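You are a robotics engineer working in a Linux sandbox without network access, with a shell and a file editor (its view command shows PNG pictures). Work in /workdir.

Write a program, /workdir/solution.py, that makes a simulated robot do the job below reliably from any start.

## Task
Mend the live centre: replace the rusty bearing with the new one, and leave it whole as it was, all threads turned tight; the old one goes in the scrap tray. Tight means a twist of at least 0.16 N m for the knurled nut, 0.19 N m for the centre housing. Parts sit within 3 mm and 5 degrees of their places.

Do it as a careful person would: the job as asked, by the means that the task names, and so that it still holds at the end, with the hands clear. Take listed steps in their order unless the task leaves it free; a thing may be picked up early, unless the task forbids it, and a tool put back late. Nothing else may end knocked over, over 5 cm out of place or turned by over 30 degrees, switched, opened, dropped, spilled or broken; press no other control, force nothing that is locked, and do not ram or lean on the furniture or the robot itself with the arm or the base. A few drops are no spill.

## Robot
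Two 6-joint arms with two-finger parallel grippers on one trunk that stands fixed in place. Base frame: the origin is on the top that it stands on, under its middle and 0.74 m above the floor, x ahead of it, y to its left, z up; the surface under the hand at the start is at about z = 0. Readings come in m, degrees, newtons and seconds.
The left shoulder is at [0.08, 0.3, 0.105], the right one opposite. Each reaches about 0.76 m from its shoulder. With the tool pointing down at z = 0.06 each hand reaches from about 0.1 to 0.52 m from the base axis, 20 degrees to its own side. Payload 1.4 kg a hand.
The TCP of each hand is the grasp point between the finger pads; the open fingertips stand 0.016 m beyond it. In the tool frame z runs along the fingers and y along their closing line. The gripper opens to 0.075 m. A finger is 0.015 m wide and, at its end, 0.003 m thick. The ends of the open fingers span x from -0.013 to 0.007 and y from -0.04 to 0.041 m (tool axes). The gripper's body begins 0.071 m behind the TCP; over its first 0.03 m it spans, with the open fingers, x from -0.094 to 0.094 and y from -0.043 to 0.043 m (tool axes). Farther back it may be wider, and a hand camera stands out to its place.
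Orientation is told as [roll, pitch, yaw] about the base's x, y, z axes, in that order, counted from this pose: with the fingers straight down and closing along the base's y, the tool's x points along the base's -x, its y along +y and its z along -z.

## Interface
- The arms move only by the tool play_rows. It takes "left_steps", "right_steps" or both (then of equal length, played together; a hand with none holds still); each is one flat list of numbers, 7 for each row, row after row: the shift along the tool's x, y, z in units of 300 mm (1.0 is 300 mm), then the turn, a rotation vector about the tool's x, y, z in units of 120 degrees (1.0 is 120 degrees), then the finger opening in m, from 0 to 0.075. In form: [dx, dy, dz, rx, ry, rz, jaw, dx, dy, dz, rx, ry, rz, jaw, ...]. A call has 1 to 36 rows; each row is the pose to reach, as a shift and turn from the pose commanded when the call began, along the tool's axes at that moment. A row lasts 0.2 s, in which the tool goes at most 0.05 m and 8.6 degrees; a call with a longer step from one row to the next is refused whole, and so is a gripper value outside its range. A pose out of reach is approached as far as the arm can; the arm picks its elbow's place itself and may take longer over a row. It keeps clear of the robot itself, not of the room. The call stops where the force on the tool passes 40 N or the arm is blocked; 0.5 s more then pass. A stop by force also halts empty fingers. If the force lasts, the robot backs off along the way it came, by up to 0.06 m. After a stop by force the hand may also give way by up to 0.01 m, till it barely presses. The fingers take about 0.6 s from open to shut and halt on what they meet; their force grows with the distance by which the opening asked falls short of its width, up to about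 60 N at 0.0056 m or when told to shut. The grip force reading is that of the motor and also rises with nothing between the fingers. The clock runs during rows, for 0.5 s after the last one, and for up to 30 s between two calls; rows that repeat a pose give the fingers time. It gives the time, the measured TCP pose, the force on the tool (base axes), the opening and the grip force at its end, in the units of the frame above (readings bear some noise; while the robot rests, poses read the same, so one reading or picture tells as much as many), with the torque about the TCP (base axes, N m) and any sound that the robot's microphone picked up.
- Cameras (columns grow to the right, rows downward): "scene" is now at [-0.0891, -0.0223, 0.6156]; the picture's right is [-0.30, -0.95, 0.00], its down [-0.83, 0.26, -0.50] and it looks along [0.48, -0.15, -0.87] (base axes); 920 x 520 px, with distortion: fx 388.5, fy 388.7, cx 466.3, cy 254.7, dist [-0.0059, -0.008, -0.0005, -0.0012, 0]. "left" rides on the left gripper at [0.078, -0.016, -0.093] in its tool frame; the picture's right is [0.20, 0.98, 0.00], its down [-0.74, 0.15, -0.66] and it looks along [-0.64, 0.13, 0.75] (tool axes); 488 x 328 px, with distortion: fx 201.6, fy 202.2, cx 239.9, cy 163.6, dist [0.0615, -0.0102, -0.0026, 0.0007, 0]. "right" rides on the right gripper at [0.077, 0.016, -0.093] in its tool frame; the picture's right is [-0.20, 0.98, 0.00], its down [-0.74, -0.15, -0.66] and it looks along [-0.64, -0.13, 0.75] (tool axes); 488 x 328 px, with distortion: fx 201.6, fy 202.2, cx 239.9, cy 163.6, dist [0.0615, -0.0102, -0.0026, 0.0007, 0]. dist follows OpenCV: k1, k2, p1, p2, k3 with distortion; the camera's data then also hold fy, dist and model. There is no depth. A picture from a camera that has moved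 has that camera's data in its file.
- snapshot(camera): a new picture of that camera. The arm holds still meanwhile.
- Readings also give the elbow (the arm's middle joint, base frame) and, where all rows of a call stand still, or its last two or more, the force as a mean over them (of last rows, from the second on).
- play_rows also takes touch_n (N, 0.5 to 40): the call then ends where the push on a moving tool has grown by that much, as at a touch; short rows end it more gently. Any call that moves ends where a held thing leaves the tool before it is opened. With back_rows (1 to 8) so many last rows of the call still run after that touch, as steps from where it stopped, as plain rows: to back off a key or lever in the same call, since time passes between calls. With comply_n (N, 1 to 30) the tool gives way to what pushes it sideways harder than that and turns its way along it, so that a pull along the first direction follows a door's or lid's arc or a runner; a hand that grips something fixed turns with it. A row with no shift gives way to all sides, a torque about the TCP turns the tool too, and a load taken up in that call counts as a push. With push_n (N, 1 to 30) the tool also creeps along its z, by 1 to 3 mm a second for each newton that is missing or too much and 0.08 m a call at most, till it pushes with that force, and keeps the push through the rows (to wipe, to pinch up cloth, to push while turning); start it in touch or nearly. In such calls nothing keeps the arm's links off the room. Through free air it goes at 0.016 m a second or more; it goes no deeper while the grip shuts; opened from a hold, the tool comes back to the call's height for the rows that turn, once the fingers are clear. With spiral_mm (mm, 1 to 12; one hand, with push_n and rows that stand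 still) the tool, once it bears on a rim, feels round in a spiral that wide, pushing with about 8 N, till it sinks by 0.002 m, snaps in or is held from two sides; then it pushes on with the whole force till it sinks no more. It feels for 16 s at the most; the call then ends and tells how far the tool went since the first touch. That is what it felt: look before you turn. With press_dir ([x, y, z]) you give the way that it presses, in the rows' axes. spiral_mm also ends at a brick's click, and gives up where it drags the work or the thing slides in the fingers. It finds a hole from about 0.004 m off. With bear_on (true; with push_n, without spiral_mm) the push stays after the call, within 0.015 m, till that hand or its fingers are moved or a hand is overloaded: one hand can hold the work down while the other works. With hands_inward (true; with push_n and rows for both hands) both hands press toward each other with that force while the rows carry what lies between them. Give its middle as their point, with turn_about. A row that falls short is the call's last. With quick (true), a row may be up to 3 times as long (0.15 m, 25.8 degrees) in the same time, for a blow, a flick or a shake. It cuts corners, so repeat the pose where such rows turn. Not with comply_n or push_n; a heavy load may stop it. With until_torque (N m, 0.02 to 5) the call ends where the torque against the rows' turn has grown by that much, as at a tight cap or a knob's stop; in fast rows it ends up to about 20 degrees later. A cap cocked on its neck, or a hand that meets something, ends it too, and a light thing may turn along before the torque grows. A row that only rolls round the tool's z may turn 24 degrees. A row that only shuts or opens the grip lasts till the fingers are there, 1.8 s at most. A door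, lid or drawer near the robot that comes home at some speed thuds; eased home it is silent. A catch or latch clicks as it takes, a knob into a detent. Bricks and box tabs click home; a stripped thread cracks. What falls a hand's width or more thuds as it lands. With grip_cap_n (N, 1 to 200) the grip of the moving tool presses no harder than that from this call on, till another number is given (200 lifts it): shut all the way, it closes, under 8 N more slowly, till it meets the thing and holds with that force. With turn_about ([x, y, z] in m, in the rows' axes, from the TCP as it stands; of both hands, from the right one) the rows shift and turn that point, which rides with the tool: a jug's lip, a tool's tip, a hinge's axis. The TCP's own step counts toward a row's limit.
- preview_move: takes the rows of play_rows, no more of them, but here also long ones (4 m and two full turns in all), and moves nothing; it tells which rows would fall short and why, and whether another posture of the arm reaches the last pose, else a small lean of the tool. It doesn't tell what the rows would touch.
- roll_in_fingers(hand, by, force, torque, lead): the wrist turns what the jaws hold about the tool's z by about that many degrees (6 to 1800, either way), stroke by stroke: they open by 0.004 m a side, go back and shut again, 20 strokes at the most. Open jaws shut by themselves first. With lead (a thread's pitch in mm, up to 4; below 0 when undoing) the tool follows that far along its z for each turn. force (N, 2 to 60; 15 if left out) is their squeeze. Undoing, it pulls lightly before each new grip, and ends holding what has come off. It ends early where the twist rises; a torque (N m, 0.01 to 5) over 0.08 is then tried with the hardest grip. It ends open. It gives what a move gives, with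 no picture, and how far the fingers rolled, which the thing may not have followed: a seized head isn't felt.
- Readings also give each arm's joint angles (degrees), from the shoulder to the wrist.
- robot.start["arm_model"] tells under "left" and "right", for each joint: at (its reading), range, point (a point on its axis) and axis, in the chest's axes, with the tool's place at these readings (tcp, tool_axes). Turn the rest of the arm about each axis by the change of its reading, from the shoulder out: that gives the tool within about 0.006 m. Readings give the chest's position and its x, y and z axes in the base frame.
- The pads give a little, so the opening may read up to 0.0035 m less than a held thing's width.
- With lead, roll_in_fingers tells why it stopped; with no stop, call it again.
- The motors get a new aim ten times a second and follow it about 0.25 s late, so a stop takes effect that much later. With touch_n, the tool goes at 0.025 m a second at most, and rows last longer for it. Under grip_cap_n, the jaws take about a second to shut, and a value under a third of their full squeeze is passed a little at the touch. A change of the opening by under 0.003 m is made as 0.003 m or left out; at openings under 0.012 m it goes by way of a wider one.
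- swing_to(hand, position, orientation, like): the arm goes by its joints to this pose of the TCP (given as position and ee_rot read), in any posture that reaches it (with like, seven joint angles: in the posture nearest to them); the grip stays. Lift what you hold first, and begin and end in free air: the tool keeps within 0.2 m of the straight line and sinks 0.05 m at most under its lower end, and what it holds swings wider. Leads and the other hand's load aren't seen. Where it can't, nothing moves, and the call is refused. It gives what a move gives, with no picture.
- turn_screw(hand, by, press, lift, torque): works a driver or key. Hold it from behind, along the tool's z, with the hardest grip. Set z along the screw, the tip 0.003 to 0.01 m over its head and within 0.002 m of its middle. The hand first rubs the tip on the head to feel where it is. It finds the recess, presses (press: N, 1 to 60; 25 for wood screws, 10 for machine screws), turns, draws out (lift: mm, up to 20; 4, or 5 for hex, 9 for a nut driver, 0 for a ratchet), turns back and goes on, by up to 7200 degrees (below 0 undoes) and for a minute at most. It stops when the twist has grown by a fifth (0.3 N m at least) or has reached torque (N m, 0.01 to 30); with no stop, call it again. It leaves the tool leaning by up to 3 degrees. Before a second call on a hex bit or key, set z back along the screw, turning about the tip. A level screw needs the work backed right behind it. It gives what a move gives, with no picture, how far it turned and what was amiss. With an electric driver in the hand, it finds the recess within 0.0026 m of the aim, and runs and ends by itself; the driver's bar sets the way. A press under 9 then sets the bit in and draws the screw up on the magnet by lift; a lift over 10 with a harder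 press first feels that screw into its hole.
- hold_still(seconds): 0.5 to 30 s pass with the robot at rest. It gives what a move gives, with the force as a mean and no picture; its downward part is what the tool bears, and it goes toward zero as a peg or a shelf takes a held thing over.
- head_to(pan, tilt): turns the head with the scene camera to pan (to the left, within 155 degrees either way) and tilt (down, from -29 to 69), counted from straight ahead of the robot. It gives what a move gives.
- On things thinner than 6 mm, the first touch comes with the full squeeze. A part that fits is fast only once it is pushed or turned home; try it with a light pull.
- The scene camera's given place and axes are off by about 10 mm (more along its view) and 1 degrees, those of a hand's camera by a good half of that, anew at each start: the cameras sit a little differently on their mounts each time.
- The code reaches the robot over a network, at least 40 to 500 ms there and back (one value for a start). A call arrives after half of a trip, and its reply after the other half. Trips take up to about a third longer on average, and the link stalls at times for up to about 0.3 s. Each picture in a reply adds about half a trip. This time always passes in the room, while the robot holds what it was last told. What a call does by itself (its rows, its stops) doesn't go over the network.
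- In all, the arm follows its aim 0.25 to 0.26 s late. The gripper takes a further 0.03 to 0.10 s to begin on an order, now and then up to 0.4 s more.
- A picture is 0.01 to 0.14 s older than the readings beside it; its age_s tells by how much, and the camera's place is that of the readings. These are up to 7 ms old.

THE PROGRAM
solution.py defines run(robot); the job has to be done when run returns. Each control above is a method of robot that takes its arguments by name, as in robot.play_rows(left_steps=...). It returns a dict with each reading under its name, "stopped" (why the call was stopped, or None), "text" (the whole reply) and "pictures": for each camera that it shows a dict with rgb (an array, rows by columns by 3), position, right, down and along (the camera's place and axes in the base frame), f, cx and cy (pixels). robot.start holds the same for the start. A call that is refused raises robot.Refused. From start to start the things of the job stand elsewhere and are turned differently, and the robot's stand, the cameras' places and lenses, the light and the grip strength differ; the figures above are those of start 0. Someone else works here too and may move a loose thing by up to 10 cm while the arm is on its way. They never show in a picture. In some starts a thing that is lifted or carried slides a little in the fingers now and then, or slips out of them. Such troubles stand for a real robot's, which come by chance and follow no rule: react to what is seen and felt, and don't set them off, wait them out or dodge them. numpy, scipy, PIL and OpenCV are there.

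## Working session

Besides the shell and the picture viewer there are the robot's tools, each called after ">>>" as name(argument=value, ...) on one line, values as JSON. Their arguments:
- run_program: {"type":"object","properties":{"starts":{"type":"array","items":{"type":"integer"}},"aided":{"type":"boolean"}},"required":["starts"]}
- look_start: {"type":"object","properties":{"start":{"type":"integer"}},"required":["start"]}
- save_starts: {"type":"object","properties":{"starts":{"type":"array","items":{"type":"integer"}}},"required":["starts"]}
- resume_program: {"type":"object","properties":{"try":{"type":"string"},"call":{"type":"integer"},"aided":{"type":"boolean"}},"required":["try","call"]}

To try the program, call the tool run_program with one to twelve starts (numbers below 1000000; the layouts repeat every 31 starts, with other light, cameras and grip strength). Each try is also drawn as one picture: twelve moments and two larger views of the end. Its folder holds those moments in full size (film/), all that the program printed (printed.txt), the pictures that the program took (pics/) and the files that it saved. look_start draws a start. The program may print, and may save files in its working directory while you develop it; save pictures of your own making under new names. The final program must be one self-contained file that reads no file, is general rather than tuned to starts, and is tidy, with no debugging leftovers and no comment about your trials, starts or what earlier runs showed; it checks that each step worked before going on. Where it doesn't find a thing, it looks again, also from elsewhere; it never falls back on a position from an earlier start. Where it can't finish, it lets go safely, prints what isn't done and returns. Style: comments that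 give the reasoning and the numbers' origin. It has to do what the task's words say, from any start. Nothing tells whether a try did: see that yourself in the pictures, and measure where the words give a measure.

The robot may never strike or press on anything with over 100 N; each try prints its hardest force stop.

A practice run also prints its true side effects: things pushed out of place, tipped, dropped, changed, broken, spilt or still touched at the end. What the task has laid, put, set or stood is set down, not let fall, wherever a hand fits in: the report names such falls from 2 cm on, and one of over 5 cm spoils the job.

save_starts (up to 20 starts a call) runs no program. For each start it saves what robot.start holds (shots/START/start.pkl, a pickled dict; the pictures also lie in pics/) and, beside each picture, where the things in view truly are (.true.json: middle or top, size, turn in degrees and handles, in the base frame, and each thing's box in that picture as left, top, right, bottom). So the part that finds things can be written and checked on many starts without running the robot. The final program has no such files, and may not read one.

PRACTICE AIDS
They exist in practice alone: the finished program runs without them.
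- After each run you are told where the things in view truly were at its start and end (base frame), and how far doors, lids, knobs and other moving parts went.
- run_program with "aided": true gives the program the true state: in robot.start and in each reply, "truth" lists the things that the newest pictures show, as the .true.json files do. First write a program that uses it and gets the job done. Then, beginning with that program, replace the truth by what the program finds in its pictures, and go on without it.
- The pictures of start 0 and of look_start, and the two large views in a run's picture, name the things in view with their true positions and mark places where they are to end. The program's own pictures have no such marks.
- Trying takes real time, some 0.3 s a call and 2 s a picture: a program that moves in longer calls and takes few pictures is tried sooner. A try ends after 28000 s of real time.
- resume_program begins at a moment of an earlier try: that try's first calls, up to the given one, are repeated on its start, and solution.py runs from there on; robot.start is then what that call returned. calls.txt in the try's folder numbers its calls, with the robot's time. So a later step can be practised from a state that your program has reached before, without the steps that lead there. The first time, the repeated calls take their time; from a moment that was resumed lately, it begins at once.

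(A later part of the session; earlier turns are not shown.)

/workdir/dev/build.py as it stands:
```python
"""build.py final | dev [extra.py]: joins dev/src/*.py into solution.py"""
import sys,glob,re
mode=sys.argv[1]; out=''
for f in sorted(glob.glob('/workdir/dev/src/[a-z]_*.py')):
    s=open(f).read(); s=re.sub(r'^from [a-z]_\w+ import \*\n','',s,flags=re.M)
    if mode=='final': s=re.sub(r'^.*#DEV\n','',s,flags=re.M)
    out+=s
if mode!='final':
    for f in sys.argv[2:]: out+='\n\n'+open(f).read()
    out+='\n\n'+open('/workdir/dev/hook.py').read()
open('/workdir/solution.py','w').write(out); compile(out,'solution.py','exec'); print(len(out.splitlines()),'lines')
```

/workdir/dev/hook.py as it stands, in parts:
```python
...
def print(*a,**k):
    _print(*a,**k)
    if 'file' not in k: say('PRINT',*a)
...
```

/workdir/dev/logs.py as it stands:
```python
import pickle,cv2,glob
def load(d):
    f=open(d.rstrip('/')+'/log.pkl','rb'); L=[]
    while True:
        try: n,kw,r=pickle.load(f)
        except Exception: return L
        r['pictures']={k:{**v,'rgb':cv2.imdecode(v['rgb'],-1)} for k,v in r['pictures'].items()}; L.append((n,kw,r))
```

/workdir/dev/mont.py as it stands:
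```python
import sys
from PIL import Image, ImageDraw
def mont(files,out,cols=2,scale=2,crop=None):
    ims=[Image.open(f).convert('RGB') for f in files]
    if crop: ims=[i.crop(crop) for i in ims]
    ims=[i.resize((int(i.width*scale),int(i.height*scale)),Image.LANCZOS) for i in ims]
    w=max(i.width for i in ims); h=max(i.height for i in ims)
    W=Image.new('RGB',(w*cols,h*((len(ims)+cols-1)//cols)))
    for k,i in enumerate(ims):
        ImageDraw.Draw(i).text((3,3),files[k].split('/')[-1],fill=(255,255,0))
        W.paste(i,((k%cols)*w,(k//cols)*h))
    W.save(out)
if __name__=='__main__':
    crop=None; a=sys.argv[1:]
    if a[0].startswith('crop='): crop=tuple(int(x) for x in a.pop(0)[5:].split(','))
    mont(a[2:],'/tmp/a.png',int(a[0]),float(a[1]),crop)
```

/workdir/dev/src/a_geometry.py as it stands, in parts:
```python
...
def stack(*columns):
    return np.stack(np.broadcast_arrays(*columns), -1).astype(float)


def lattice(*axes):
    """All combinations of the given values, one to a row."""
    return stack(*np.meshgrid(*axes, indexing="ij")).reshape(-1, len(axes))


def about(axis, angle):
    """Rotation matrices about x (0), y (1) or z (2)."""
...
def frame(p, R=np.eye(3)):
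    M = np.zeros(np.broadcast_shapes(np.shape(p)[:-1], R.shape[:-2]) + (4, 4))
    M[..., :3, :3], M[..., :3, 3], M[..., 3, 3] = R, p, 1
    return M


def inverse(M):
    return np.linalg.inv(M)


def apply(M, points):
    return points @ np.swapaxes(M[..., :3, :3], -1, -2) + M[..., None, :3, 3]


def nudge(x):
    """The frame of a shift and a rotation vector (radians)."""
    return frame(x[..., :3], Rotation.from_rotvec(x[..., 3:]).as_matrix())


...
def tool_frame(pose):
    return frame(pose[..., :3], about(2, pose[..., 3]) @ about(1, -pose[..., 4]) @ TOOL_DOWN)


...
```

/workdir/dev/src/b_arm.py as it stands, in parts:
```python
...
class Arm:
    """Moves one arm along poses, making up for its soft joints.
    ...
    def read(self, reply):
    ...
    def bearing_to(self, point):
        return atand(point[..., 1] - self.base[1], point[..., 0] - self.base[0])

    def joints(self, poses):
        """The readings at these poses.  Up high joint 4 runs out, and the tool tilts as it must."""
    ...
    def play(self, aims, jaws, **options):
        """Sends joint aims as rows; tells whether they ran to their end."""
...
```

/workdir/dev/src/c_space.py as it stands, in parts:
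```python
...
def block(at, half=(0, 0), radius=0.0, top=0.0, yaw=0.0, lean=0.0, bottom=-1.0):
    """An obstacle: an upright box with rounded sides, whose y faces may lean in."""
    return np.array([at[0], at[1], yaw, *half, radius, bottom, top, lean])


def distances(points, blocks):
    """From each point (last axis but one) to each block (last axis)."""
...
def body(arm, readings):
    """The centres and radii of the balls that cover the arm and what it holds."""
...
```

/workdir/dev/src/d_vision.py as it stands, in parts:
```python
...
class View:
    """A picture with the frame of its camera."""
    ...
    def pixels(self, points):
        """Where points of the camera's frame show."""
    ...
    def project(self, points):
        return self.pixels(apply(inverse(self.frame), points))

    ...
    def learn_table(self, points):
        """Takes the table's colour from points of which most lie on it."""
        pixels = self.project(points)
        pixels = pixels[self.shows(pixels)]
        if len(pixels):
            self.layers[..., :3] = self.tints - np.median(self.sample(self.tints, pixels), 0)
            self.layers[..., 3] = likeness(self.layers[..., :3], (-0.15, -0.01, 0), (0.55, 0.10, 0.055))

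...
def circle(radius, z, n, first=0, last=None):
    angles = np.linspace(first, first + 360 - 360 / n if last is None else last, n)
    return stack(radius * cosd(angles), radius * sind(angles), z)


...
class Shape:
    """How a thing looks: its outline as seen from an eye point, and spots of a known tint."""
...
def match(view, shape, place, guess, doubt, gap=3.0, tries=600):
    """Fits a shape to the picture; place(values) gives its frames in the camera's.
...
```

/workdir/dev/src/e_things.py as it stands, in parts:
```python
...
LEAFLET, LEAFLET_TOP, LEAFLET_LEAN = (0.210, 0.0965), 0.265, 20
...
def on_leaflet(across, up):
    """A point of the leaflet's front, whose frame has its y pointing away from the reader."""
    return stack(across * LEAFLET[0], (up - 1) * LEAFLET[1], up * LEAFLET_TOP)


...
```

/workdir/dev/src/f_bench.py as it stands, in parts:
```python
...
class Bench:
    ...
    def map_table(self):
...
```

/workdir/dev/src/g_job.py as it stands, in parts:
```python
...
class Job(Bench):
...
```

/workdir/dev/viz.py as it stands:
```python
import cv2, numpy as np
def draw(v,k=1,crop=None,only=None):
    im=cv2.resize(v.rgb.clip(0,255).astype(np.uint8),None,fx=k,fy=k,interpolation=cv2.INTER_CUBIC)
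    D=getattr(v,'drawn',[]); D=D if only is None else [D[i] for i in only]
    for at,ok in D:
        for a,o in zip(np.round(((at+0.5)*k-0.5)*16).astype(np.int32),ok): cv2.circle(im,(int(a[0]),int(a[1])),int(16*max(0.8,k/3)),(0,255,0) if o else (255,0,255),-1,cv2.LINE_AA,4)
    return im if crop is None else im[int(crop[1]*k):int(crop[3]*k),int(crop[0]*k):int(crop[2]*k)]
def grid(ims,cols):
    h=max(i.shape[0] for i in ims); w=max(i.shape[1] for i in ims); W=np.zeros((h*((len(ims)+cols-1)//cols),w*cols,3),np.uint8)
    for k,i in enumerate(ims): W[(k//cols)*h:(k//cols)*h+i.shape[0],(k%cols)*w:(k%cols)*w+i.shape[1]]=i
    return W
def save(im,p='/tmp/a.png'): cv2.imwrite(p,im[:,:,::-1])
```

```bash
cd /workdir; python3 dev/mont.py 2 1 runs/019_start18/pics/000_scene.png runs/019_start18/pics/007_scene.png runs/019_start19/pics/000_scene.png runs/019_start19/pics/007_scene.png runs/020_start30/pics/000_scene.png runs/020_start30/pics/007_scene.png
```

```text
(no output)
```

View /tmp/a.png

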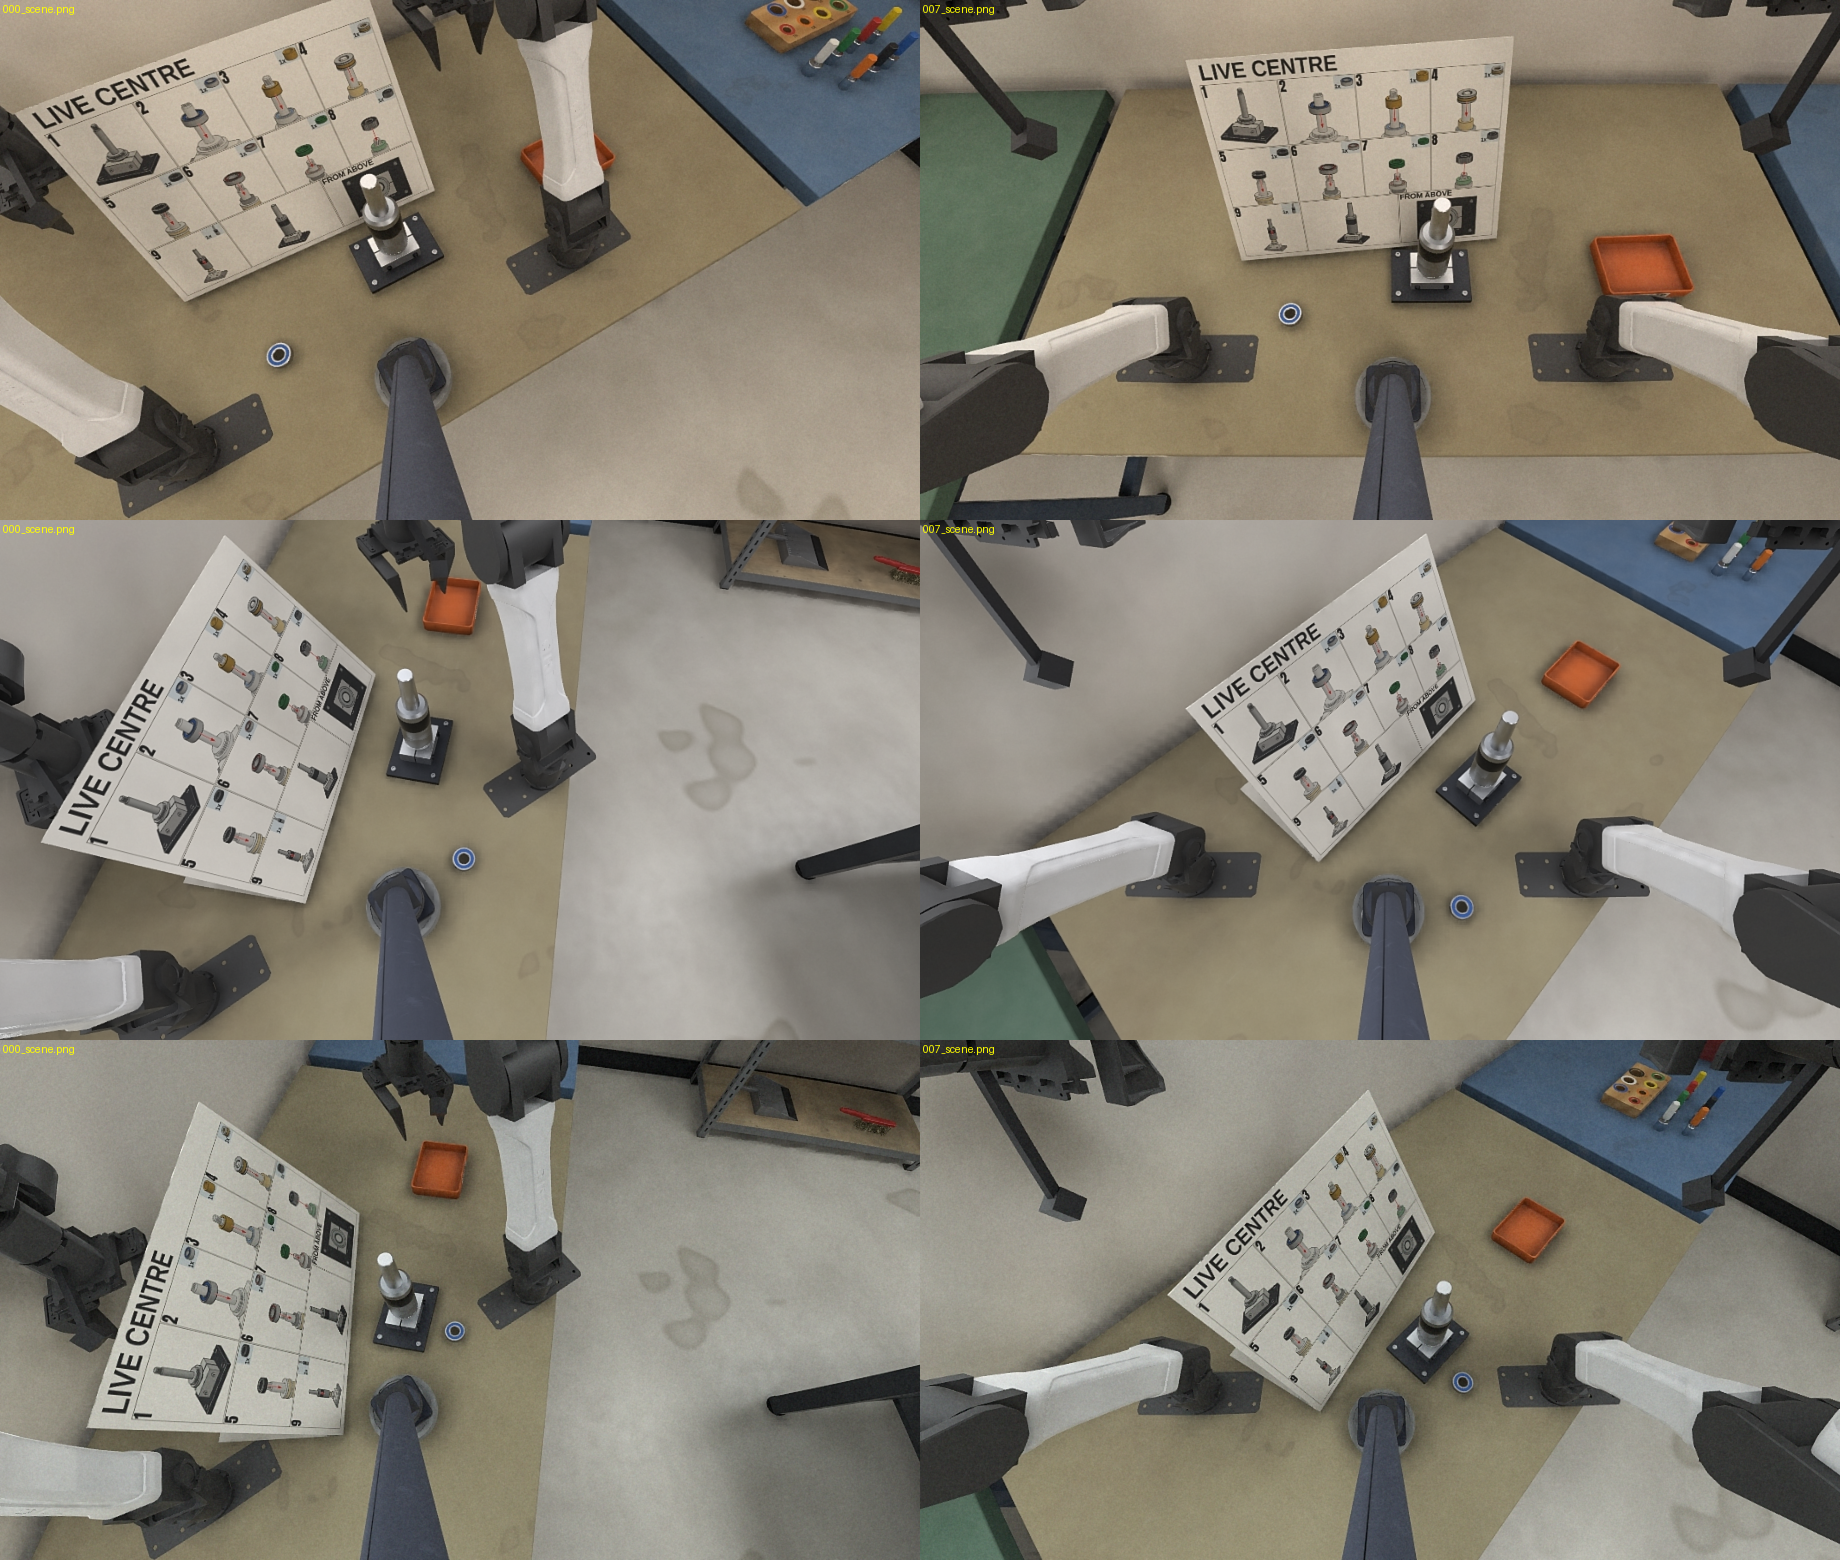

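View /workdir/runs/019_start18/film.png

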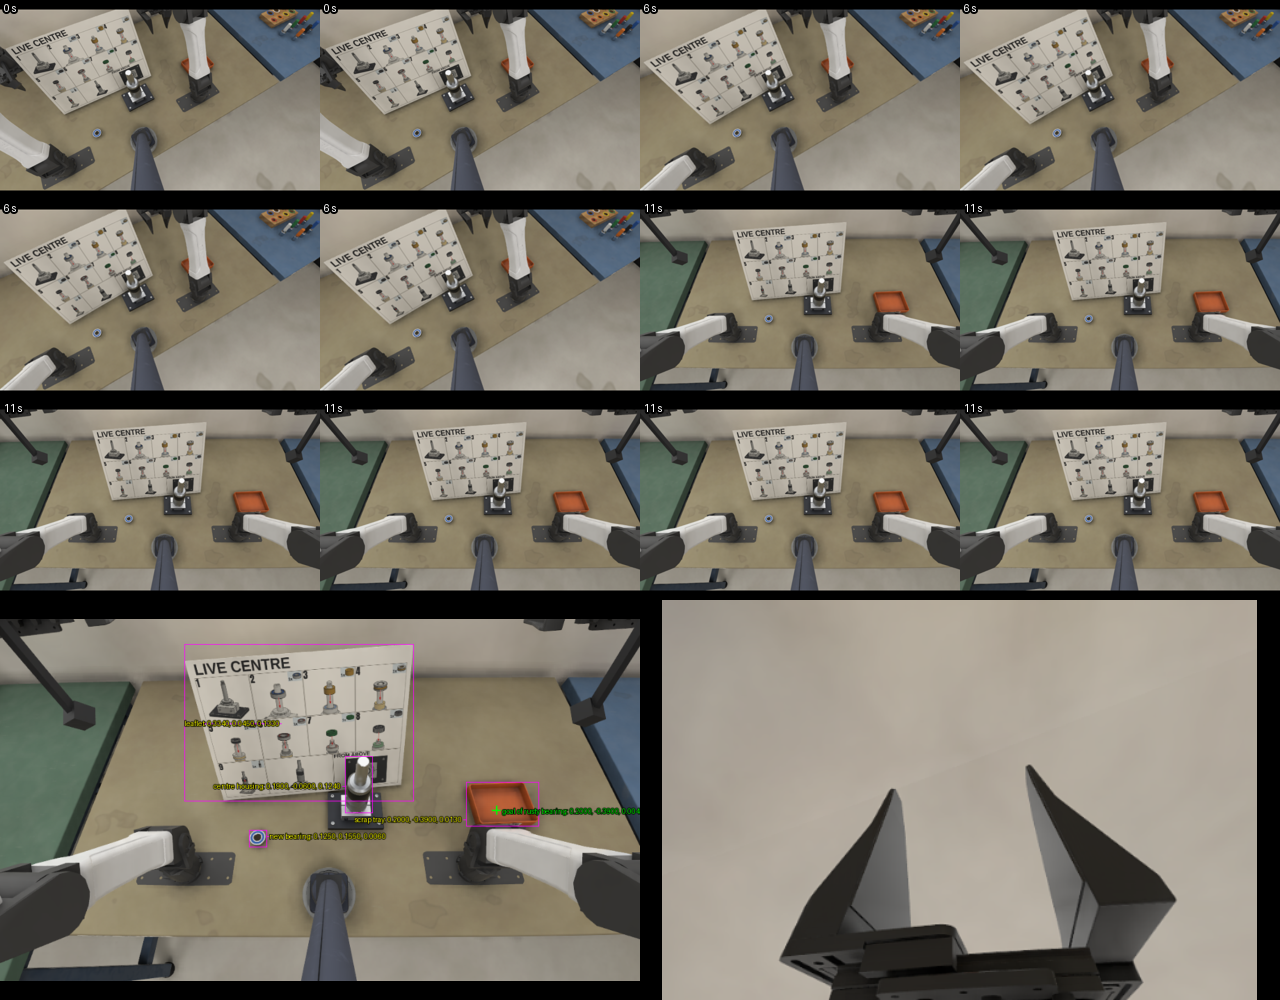

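```bash
cd /workdir; cat > /tmp/t2.py <<'E'
import sys,glob; sys.path[:0]=['/workdir/dev','/workdir/dev/src']
from logs import load
from g_job import *
np.set_printoptions(precision=1,suppress=True,linewidth=200)
class R: pass
for d in sorted(glob.glob('runs/019_start*')+glob.glob('runs/020_start*')+glob.glob('runs/017_start*')):
    L=load(d); r=R(); r.start=L[0][2]
    T=[t for t in L[1][2].get('truth',r.start.get('truth',[])) if t['name']=='leaflet']
    if not T: print(d,'no truth'); continue
    T=T[0]
    bl=[block(T['centre'],LEAFLET,0,LEAFLET_TOP,T['yaw'],LEAFLET_LEAN)]
    out=[]
    for side in ('left','right'):
        arm=Arm(r,side); here=arm.pose
        inward=-np.sign(arm.base[1]); bearing=inward*np.clip(inward*arm.bearing_to(here),0,15)
        folded=np.r_[arm.base+0.22*about(2,bearing)[:2,0],0.41,bearing,65]
        raised=np.r_[here[:2],0.3,here[3],0]; leaning=raised+[0,0,0,0,180-arm.joints(raised)[1:4].sum()]
        P=np.r_[np.linspace(here,raised,16),np.linspace(leaning,folded,13)]
        c,rad=body(arm,arm.joints(P)); D=distances(c,bl)[...,0]-rad
        k=np.unravel_index(D.argmin(),D.shape); out.append((side,round(float(D[0].min()*1000)),round(float(D.min()*1000)),int(k[0]),int(k[1]),(c[k]*1000).round().tolist()))
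    print(d,[o for o in out if o[2]<50])
E
python3 /tmp/t2.py
```

```text
runs/017_start0 [('right', 21, 21, 0, 10, [306.0, -439.0, 213.0])]
runs/017_start1 [('left', 25, 25, 0, 10, [375.0, 315.0, 206.0])]
runs/017_start10 [('right', 39, 39, 0, 11, [326.0, -346.0, 211.0])]
runs/017_start11 [('right', -5, -5, 0, 3, [376.0, -316.0, 213.0])]
runs/017_start2 [('right', 29, 29, 0, 10, [306.0, -441.0, 213.0])]
runs/017_start3 [('right', 24, 24, 0, 10, [377.0, -272.0, 213.0])]
runs/017_start4 [('left', 26, 26, 0, 0, [310.0, 211.0, 129.0])]
runs/017_start5 [('right', 20, 20, 0, 10, [376.0, -272.0, 213.0])]
runs/017_start6 []
runs/017_start7 [('left', 39, 39, 0, 6, [224.0, 225.0, 227.0])]
runs/017_start8 [('left', 1, 1, 0, 10, [376.0, 314.0, 214.0])]
runs/017_start9 [('left', 37, 37, 3, 4, [426.0, 264.0, 244.0]), ('right', 15, 15, 0, 11, [430.0, -264.0, 213.0])]
runs/019_start12 [('right', 27, 27, 0, 10, [376.0, -272.0, 213.0])]
runs/019_start13 [('right', 10, 10, 0, 3, [374.0, -315.0, 218.0])]
runs/019_start14 [('left', 2, 2, 0, 10, [368.0, 263.0, 213.0])]
runs/019_start15 [('right', -11, -11, 0, 10, [375.0, -272.0, 215.0])]
runs/019_start16 [('left', -28, -28, 0, 3, [368.0, 219.0, 232.0])]
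runs/019_start17 [('right', 14, 14, 0, 10, [375.0, -270.0, 214.0])]
runs/019_start18 [('left', -12, -12, 0, 5, [401.0, 266.0, 193.0])]
runs/019_start19 [('left', 31, 31, 0, 6, [223.0, 226.0, 219.0])]
runs/019_start20 [('left', 25, 25, 0, 10, [375.0, 314.0, 204.0])]
runs/019_start21 [('left', -3, -3, 0, 3, [374.0, 270.0, 211.0])]
runs/020_start22 [('left', 18, 18, 0, 3, [375.0, 271.0, 214.0])]
runs/020_start23 [('right', -2, -2, 0, 3, [375.0, -316.0, 212.0])]
runs/020_start24 []
runs/020_start25 [('left', 31, 31, 0, 5, [394.0, 265.0, 204.0]), ('right', 24, 24, 0, 11, [431.0, -265.0, 211.0])]
runs/020_start26 [('left', 15, 15, 0, 4, [428.0, 265.0, 203.0]), ('right', 38, 38, 0, 12, [395.0, -265.0, 210.0])]
runs/020_start27 [('right', 29, 29, 0, 10, [377.0, -272.0, 213.0])]
runs/020_start28 [('left', 23, 23, 0, 3, [376.0, 272.0, 232.0])]
runs/020_start29 [('left', 41, 41, 0, 5, [396.0, 264.0, 206.0]), ('right', 13, 13, 0, 11, [431.0, -265.0, 211.0])]
runs/020_start30 []
```

```bash
cd /workdir; cat > /tmp/t3.py <<'E'
import sys,glob; sys.path[:0]=['/workdir/dev','/workdir/dev/src']
from logs import load
from g_job import *
import viz
class R: pass
ims=[]
for d,i in (('runs/019_start18',6),('runs/019_start19',0),('runs/020_start30',0),('runs/019_start18',0)):
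    L=load(d); r=R(); r.start=L[0][2]
    v=View(L[i][2]['pictures']['scene']); im=viz.draw(v,1).copy()
    im=(255*(im/255.)**0.6).astype(np.uint8)
    for side in ('left','right'):
        arm=Arm(r,side); arm.read(L[max(i-1,0)][2])
        c,rad=body(arm,arm.q); pc=apply(inverse(v.frame),c); px=v.pixels(pc)
        for k,(p,rr,z) in enumerate(zip(px,rad,pc[:,2])):
            if z>0.02: cv2.circle(im,tuple(int(x) for x in p),int(rr/z*388),(255,0,0) if k in(6,13) else (0,255,0),1,cv2.LINE_AA)
    ims.append(im)
viz.save(viz.grid(ims,2))
E
python3 /tmp/t3.py
```

```text
(no output)
```

View /tmp/a.png

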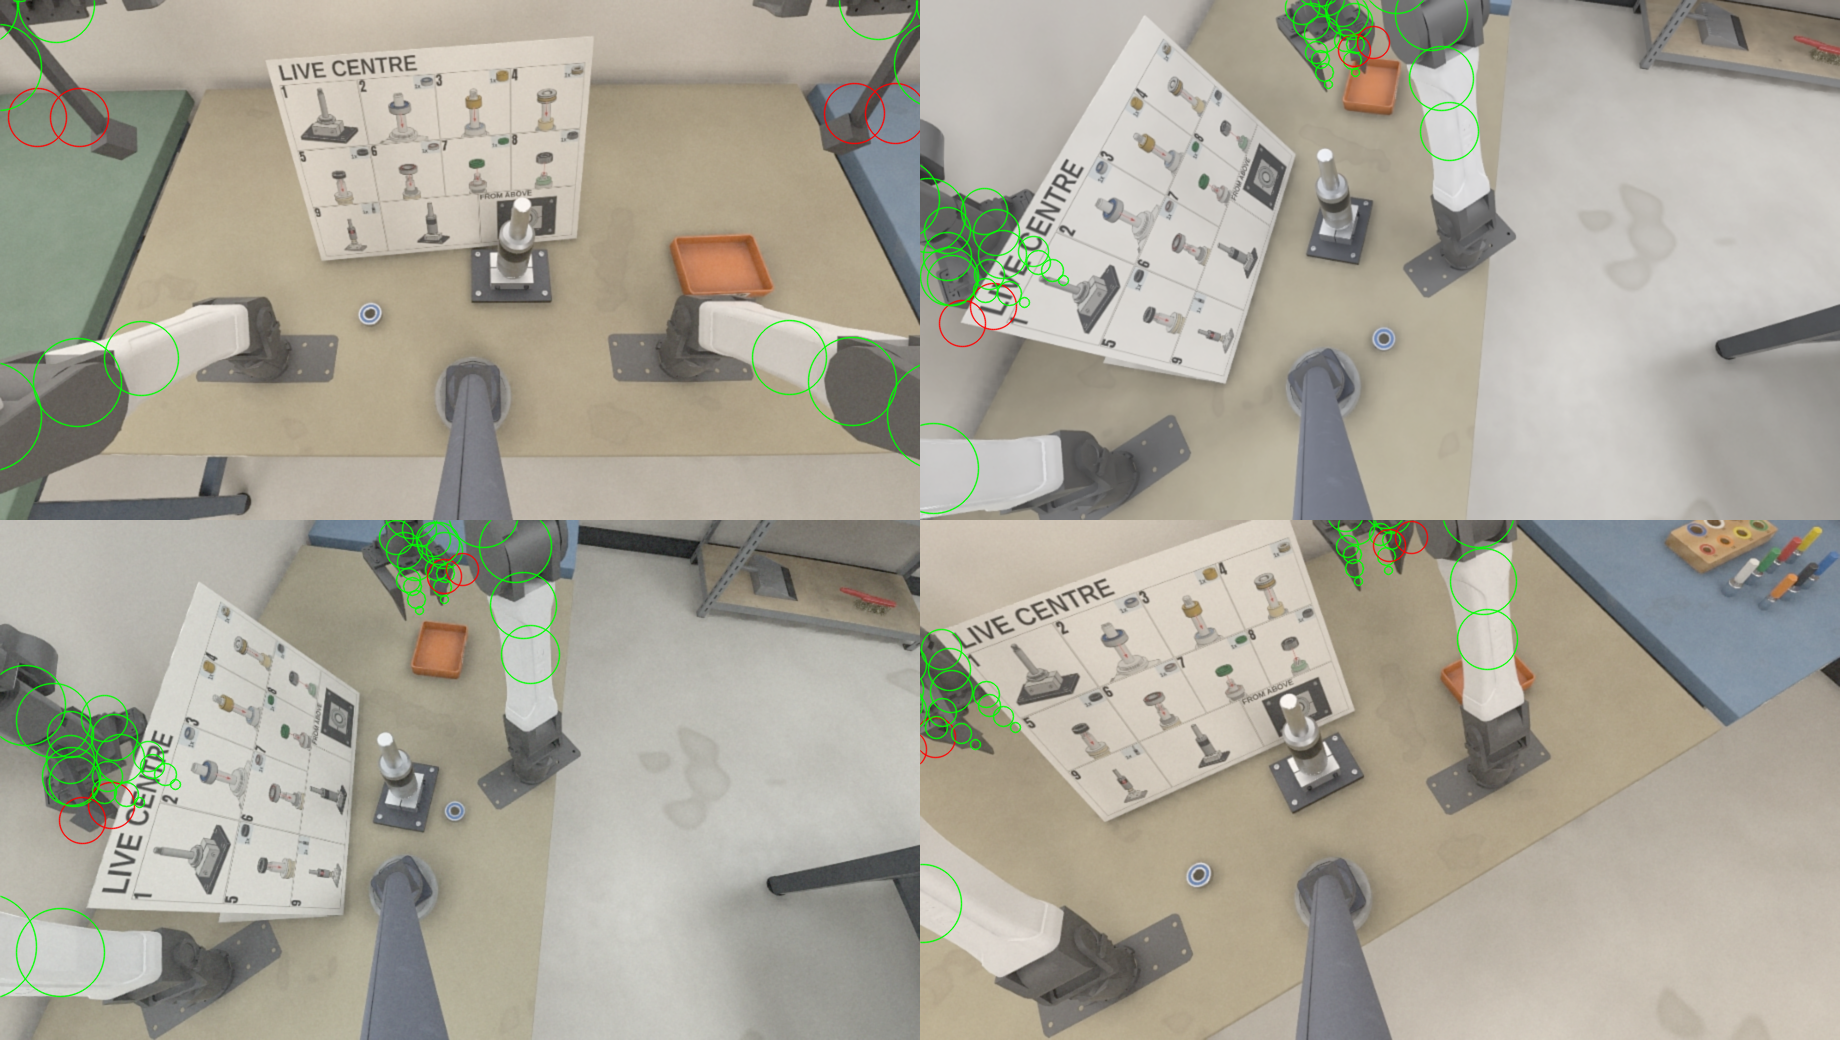

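```bash
cd /workdir; python3 dev/mont.py 2 1 runs/019_start16/pics/000_scene.png runs/020_start24/pics/000_scene.png runs/019_start21/pics/000_scene.png runs/019_start15/pics/000_scene.png; grep -h "#1 \|#3 " runs/019_start16/out.txt runs/019_start15/out.txt | cut -c1-100
```

```text
    #1 t=1.2 swing l n=0 p=[299.5, 241.8, 144.3] e=[-1.0, 0.4, -0.3] F=[0.4, -0.4, -0.2] Tz=0.06 o=0
    #3 t=4.6 swing r n=0 p=[399.8, -292.3, 122.4] e=[1.2, 0.3, -0.4] F=[-0.8, 1.0, 0.2] Tz=-0.02 o=0
    #1 t=1.2 swing l n=0 p=[398.6, 292.0, 121.6] e=[-1.1, 0.0, 0.4] F=[1.1, 1.1, 1.0] Tz=0.01 o=0.07
    #3 t=4.8 swing r n=0 p=[306.8, -293.3, 126.9] e=[1.0, -0.2, -0.3] F=[-0.2, 0.8, -1.2] Tz=-0.06 o
```

View /tmp/a.png

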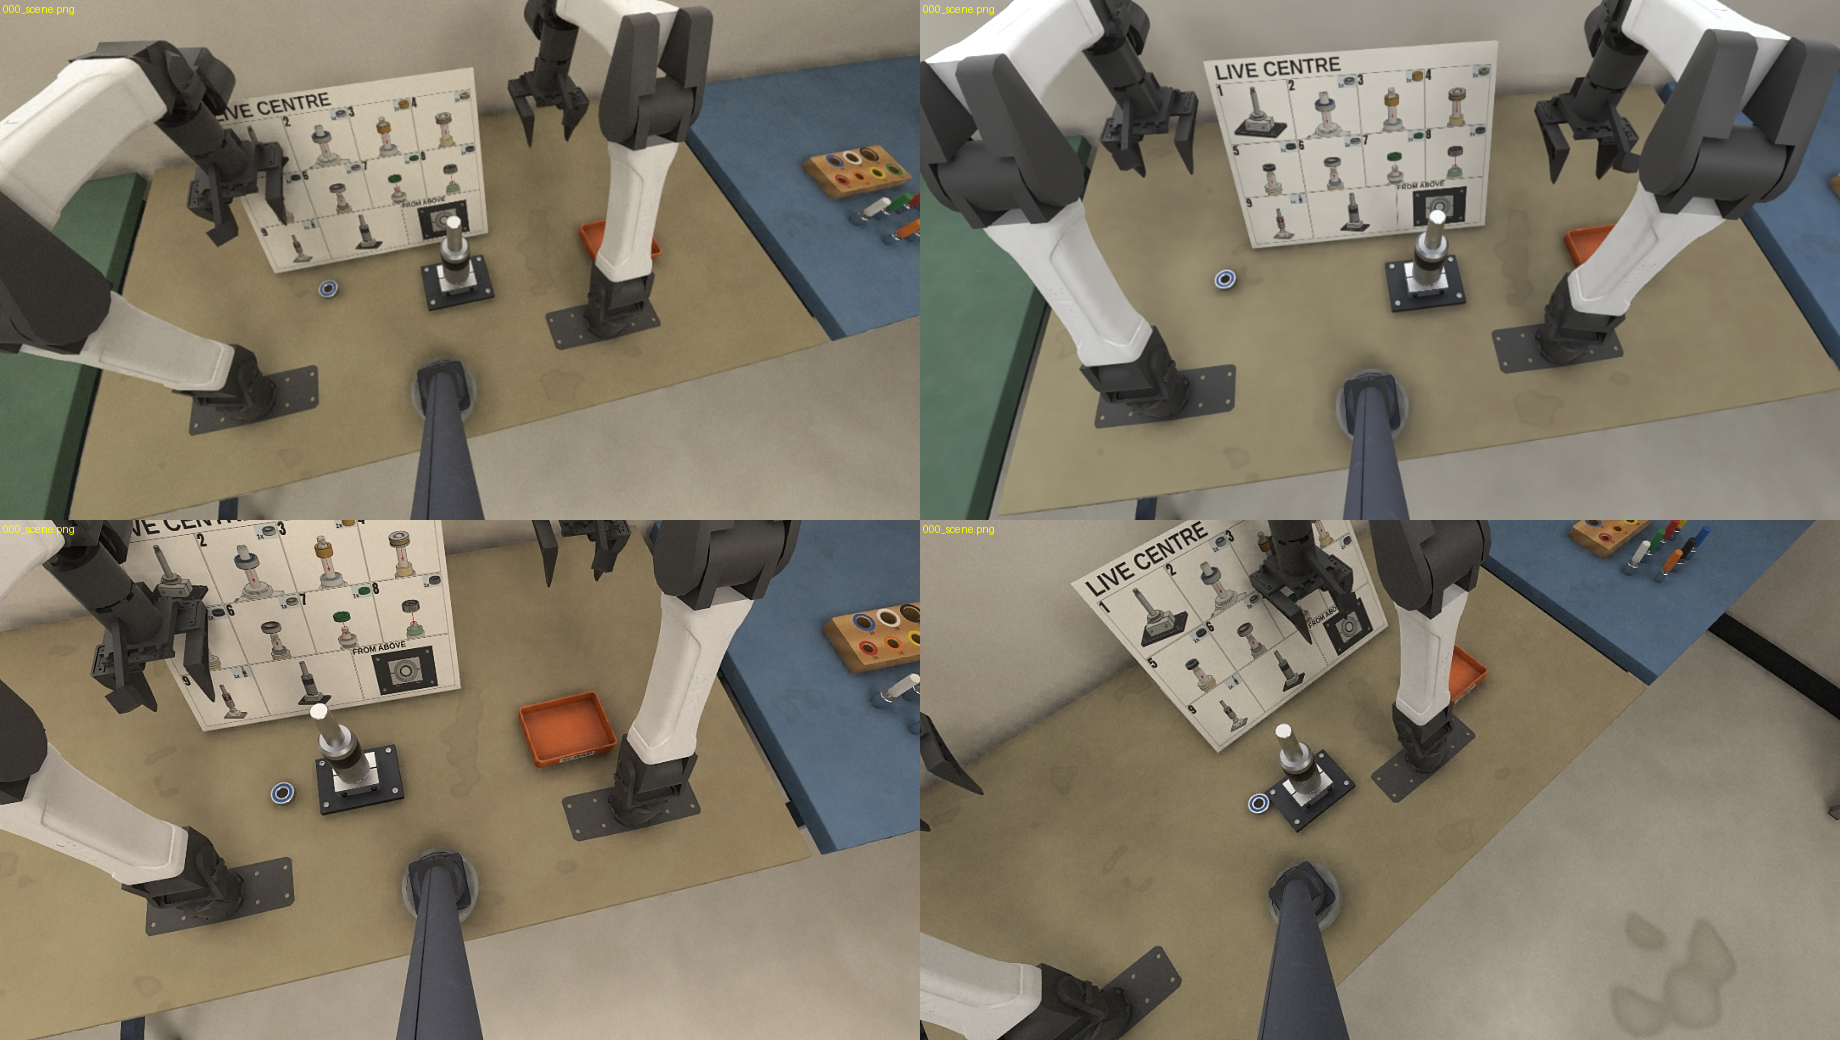

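```bash
cd /workdir; cat > dev/x3.py <<'E'
def run(robot):
    job=Job(robot); job.map_table(); arm=job.arms[1]
    robot.head_to(pan=-12,tilt=35); robot.snapshot(camera='scene')
    q=arm.chain.joints(tool_frame(np.r_[arm.base+0.36*about(2,55)[:2,0],0.40,55,90.]))
    arm.play(np.linspace(arm.aim,q,10)[1:],0.075)
    for jaw in (0.075,0.05,0.025):
        for j6 in ((-110,-75,-55,-30,0,35,70,110) if jaw==0.05 else (-55,35)):
            q2=q.copy(); q2[5]=j6
            arm.play(np.r_[np.linspace(arm.aim,q2,6)[1:],[q2]*3],jaw); robot.snapshot(camera='scene')
E
python3 dev/build.py dev dev/x3.py
```

```text
1560 lines
```

>>> run_program(starts=[24], aided=true)

```text
start 24: the program ran to its end; ended at 49 s after 33 calls; force stops 0; side effects: none; picture: runs/021_start24/film.png
truly, at the start (base frame, m): new bearing middle [0.238, 0.222, 0.006], turned 104.0 degrees; centre housing middle [0.19, -0.11, 0.124], turned -90.0 degrees; scrap top [0.2, -0.44, 0.004], turned -88.0 degrees; scrap tray middle [0.2, -0.44, 0.013], turned -88.0 degrees; leaflet middle [0.389, -0.031, 0.133], turned -91.0 degrees
truly, at the end (base frame, m): new bearing middle [0.238, 0.222, 0.006], turned 104.0 degrees; centre housing middle [0.19, -0.11, 0.124], turned -90.0 degrees; scrap top [0.2, -0.44, 0.004], turned -88.0 degrees; leaflet middle [0.389, -0.031, 0.133], turned -91.0 degrees
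```

```bash
cd /workdir; cat > /tmp/t4.py <<'E'
import sys,glob; sys.path[:0]=['/workdir/dev','/workdir/dev/src']
from logs import load
from g_job import *
import viz
np.set_printoptions(precision=2,suppress=True,linewidth=200)
class R: pass
L=load('runs/021_start24'); r=R(); r.start=L[0][2]; arm=Arm(r,'right')
idx=[i for i,l in enumerate(L) if l[0]=='snapshot'][2:]
v0=View(L[6][2]['pictures']['scene']); v0.learn_table(lattice(np.arange(0.05, 0.25, 0.01), np.arange(-0.3, 0.3, 0.01), [0])); told=v0.frame
feet=match(v0, Shape(feet_outline), lambda x: inverse(told @ nudge(x)), np.zeros(6),[0.008, 0.008, 0.014, 0.014, 0.014, 0.014], gap=4, tries=2500); print(feet)
ims=[]
for i in idx:
    arm.read(L[i-1][2]); v=View(L[i][2]['pictures']['scene']); v.frame=v.frame@nudge(feet.values); M=arm.tool
    eye=apply(inverse(M),v.frame[None,:3,3])[0]; print(i,arm.opening,arm.q,eye)
    k=2.0; zs=np.arange(-0.25,0.04,0.001/k); us=np.arange(-0.13,0.13,0.001/k)
    Z,U=np.meshgrid(zs,us,indexing='ij')
    alongx=abs(eye[0]+0.044)>abs(eye[1])
    P=stack(-0.044,U,Z) if alongx else stack(U,0,Z)
    px=v.project(apply(M,P.reshape(-1,3))).reshape(*Z.shape,2).astype(np.float32)
    im=cv2.remap(v.rgb,px,None,cv2.INTER_CUBIC).clip(0,255); im=(255*(im/255.)**0.55).astype(np.uint8)
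    for z in np.arange(-0.24,0.04,0.02):
        y=int((z+0.25)*1000*k); im[y,::4]=(255,0,0); cv2.putText(im,str(round(z*1000)),(0,y),0,0.35,(255,0,0))
    for u in np.arange(-0.12,0.13,0.02):
        x=int((u+0.13)*1000*k); im[::4,x]=(255,0,0); cv2.putText(im,str(round(u*1000)),(x-10,575),0,0.35,(0,0,255))
    cv2.putText(im,f"{'y' if alongx else 'x'} o={arm.opening:.3f} eye={eye}",(30,12),0,0.45,(0,0,255)); ims.append(im)
viz.save(viz.grid([ims[k] for k in (0,1,4,7,11,2)],3))
E
python3 /tmp/t4.py
```

```text
[1.00: o1.00 c0.99 t1.00] [0.0001, 0.0013, -0.008, -0.0092, 0.0012, 0.0033]
11 0.075 [ 54.66 -29.9  106.81  12.96  90.47 -53.9 ] [-0.38 -0.01 -0.2 ]
13 0.075 [ 54.7  -29.49 106.83  12.95  90.51  34.1 ] [-0.07  0.34 -0.21]
15 0.05 [  54.67  -29.48  106.83   12.89   90.47 -108.8 ] [-0.23 -0.29 -0.21]
17 0.05 [ 54.9  -29.42 106.9   12.87  90.56 -76.1 ] [-0.35 -0.14 -0.21]
19 0.05 [ 55.   -29.44 106.95  12.86  90.64 -56.1 ] [-0.38 -0.03 -0.21]
21 0.05 [ 55.01 -29.42 106.92  12.88  90.61 -31.05] [-0.36  0.12 -0.21]
23 0.05 [ 54.92 -29.39 106.94  12.79  90.52  -1.02] [-0.26  0.26 -0.21]
25 0.05 [ 54.89 -29.42 107.01  12.8   90.48  33.9 ] [-0.07  0.34 -0.21]
27 0.05 [ 54.8  -29.41 107.04  12.76  90.47  68.8 ] [ 0.13  0.29 -0.21]
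29 0.05 [ 54.91 -29.39 107.05  12.73  90.5  109.1 ] [ 0.28  0.11 -0.21]
31 0.025 [ 54.99 -29.37 107.    12.82  90.47 -54.1 ] [-0.38 -0.02 -0.21]
33 0.025 [ 54.89 -29.31 107.03  12.75  90.43  33.9 ] [-0.07  0.34 -0.21]
```

View /tmp/a.png

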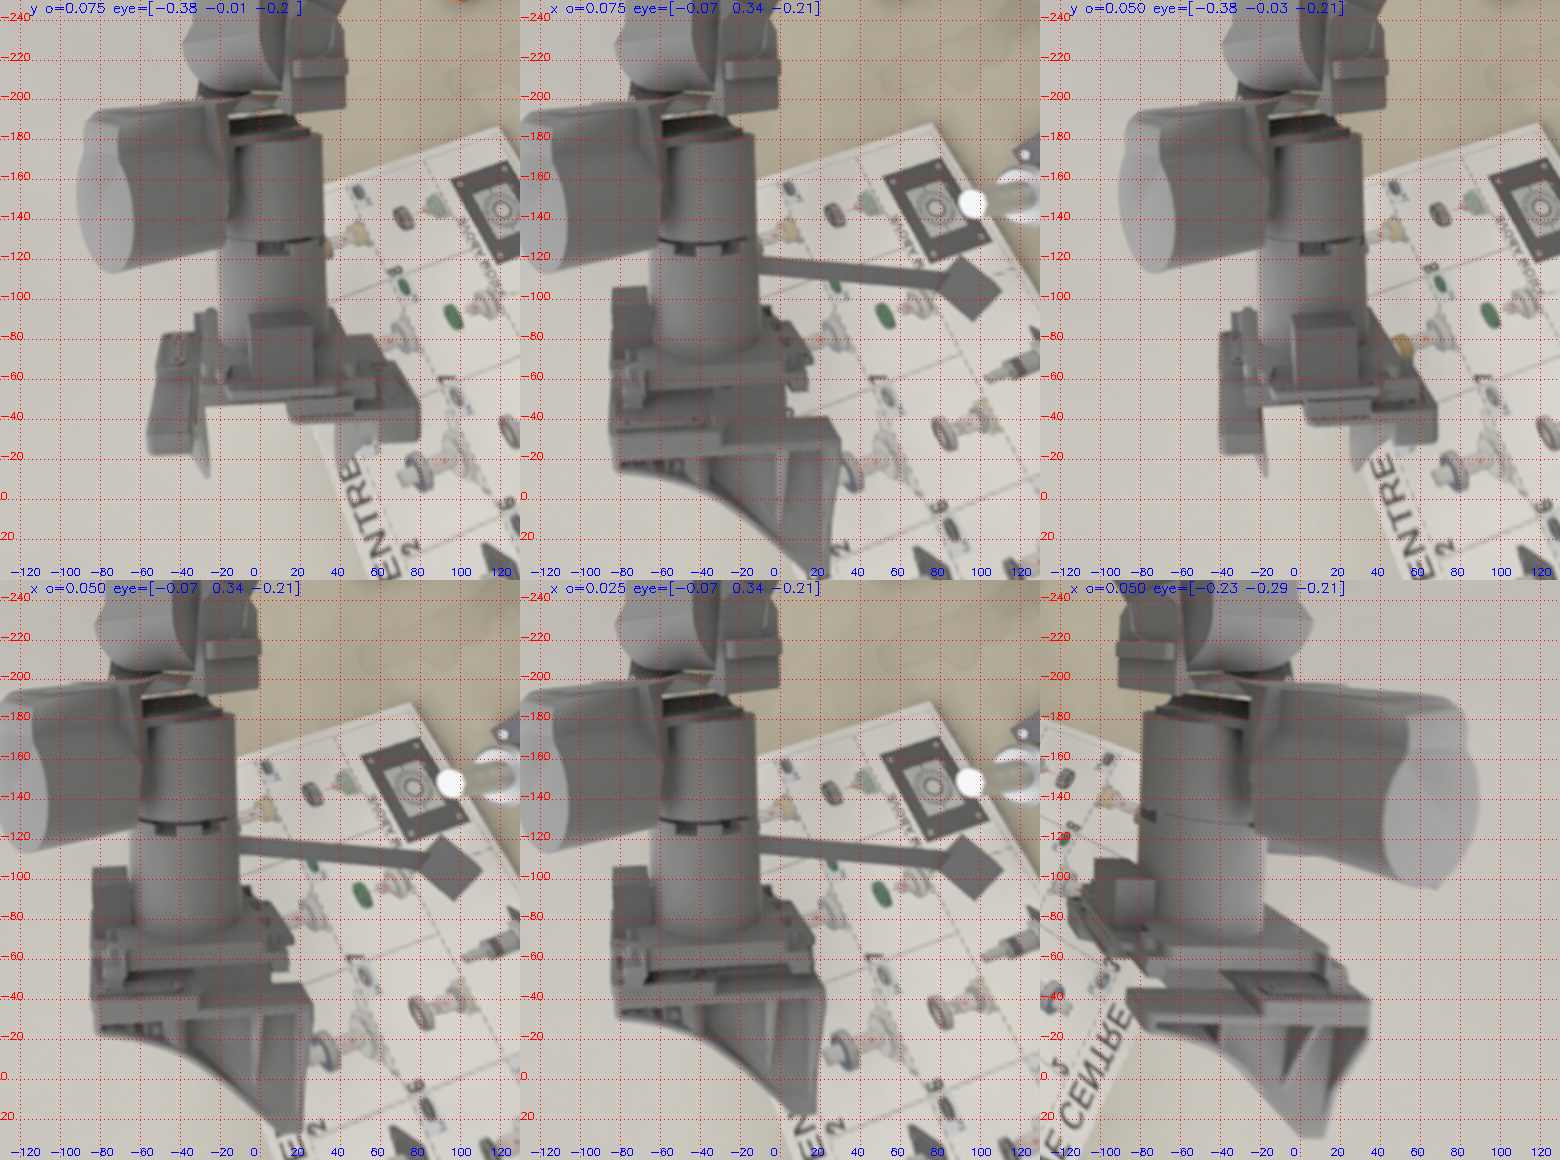

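```bash
cd /workdir; cat > /tmp/t5.py <<'E'
import sys,glob; sys.path[:0]=['/workdir/dev','/workdir/dev/src']
from logs import load
from g_job import *
import viz
ims=[]
for d in ('runs/019_start16','runs/019_start19','runs/020_start22','runs/019_start15'):
    L=load(d); v=View(L[6][2]['pictures']['scene']); v.learn_table(lattice(np.arange(0.05, 0.25, 0.01), np.arange(-0.3, 0.3, 0.01), [0])); told=v.frame
    feet=match(v, Shape(feet_outline), lambda x: inverse(told @ nudge(x)), np.zeros(6),[0.008, 0.008, 0.014, 0.014, 0.014, 0.014], gap=4, tries=2500); v.frame=told@nudge(feet.values)
    T=[t for t in L[6][2]['truth'] if t['name']=='leaflet'][0]; M=frame(np.r_[T['centre'][:2],0],about(2,T['yaw']))
    im=viz.draw(v,1).copy()
    for pts in ([on_leaflet(-1,0),on_leaflet(-1,1),on_leaflet(1,1),on_leaflet(1,0)],[on_leaflet(-1,1),on_leaflet(-1,0)*[1,-1,1]]):
        cv2.polylines(im,[v.project(apply(M,np.array(pts))).round().astype(np.int32)],True,(255,0,0),1)
    ims.append(im)
viz.save(viz.grid(ims,2))
E
python3 /tmp/t5.py
```

```text
(no output)
```

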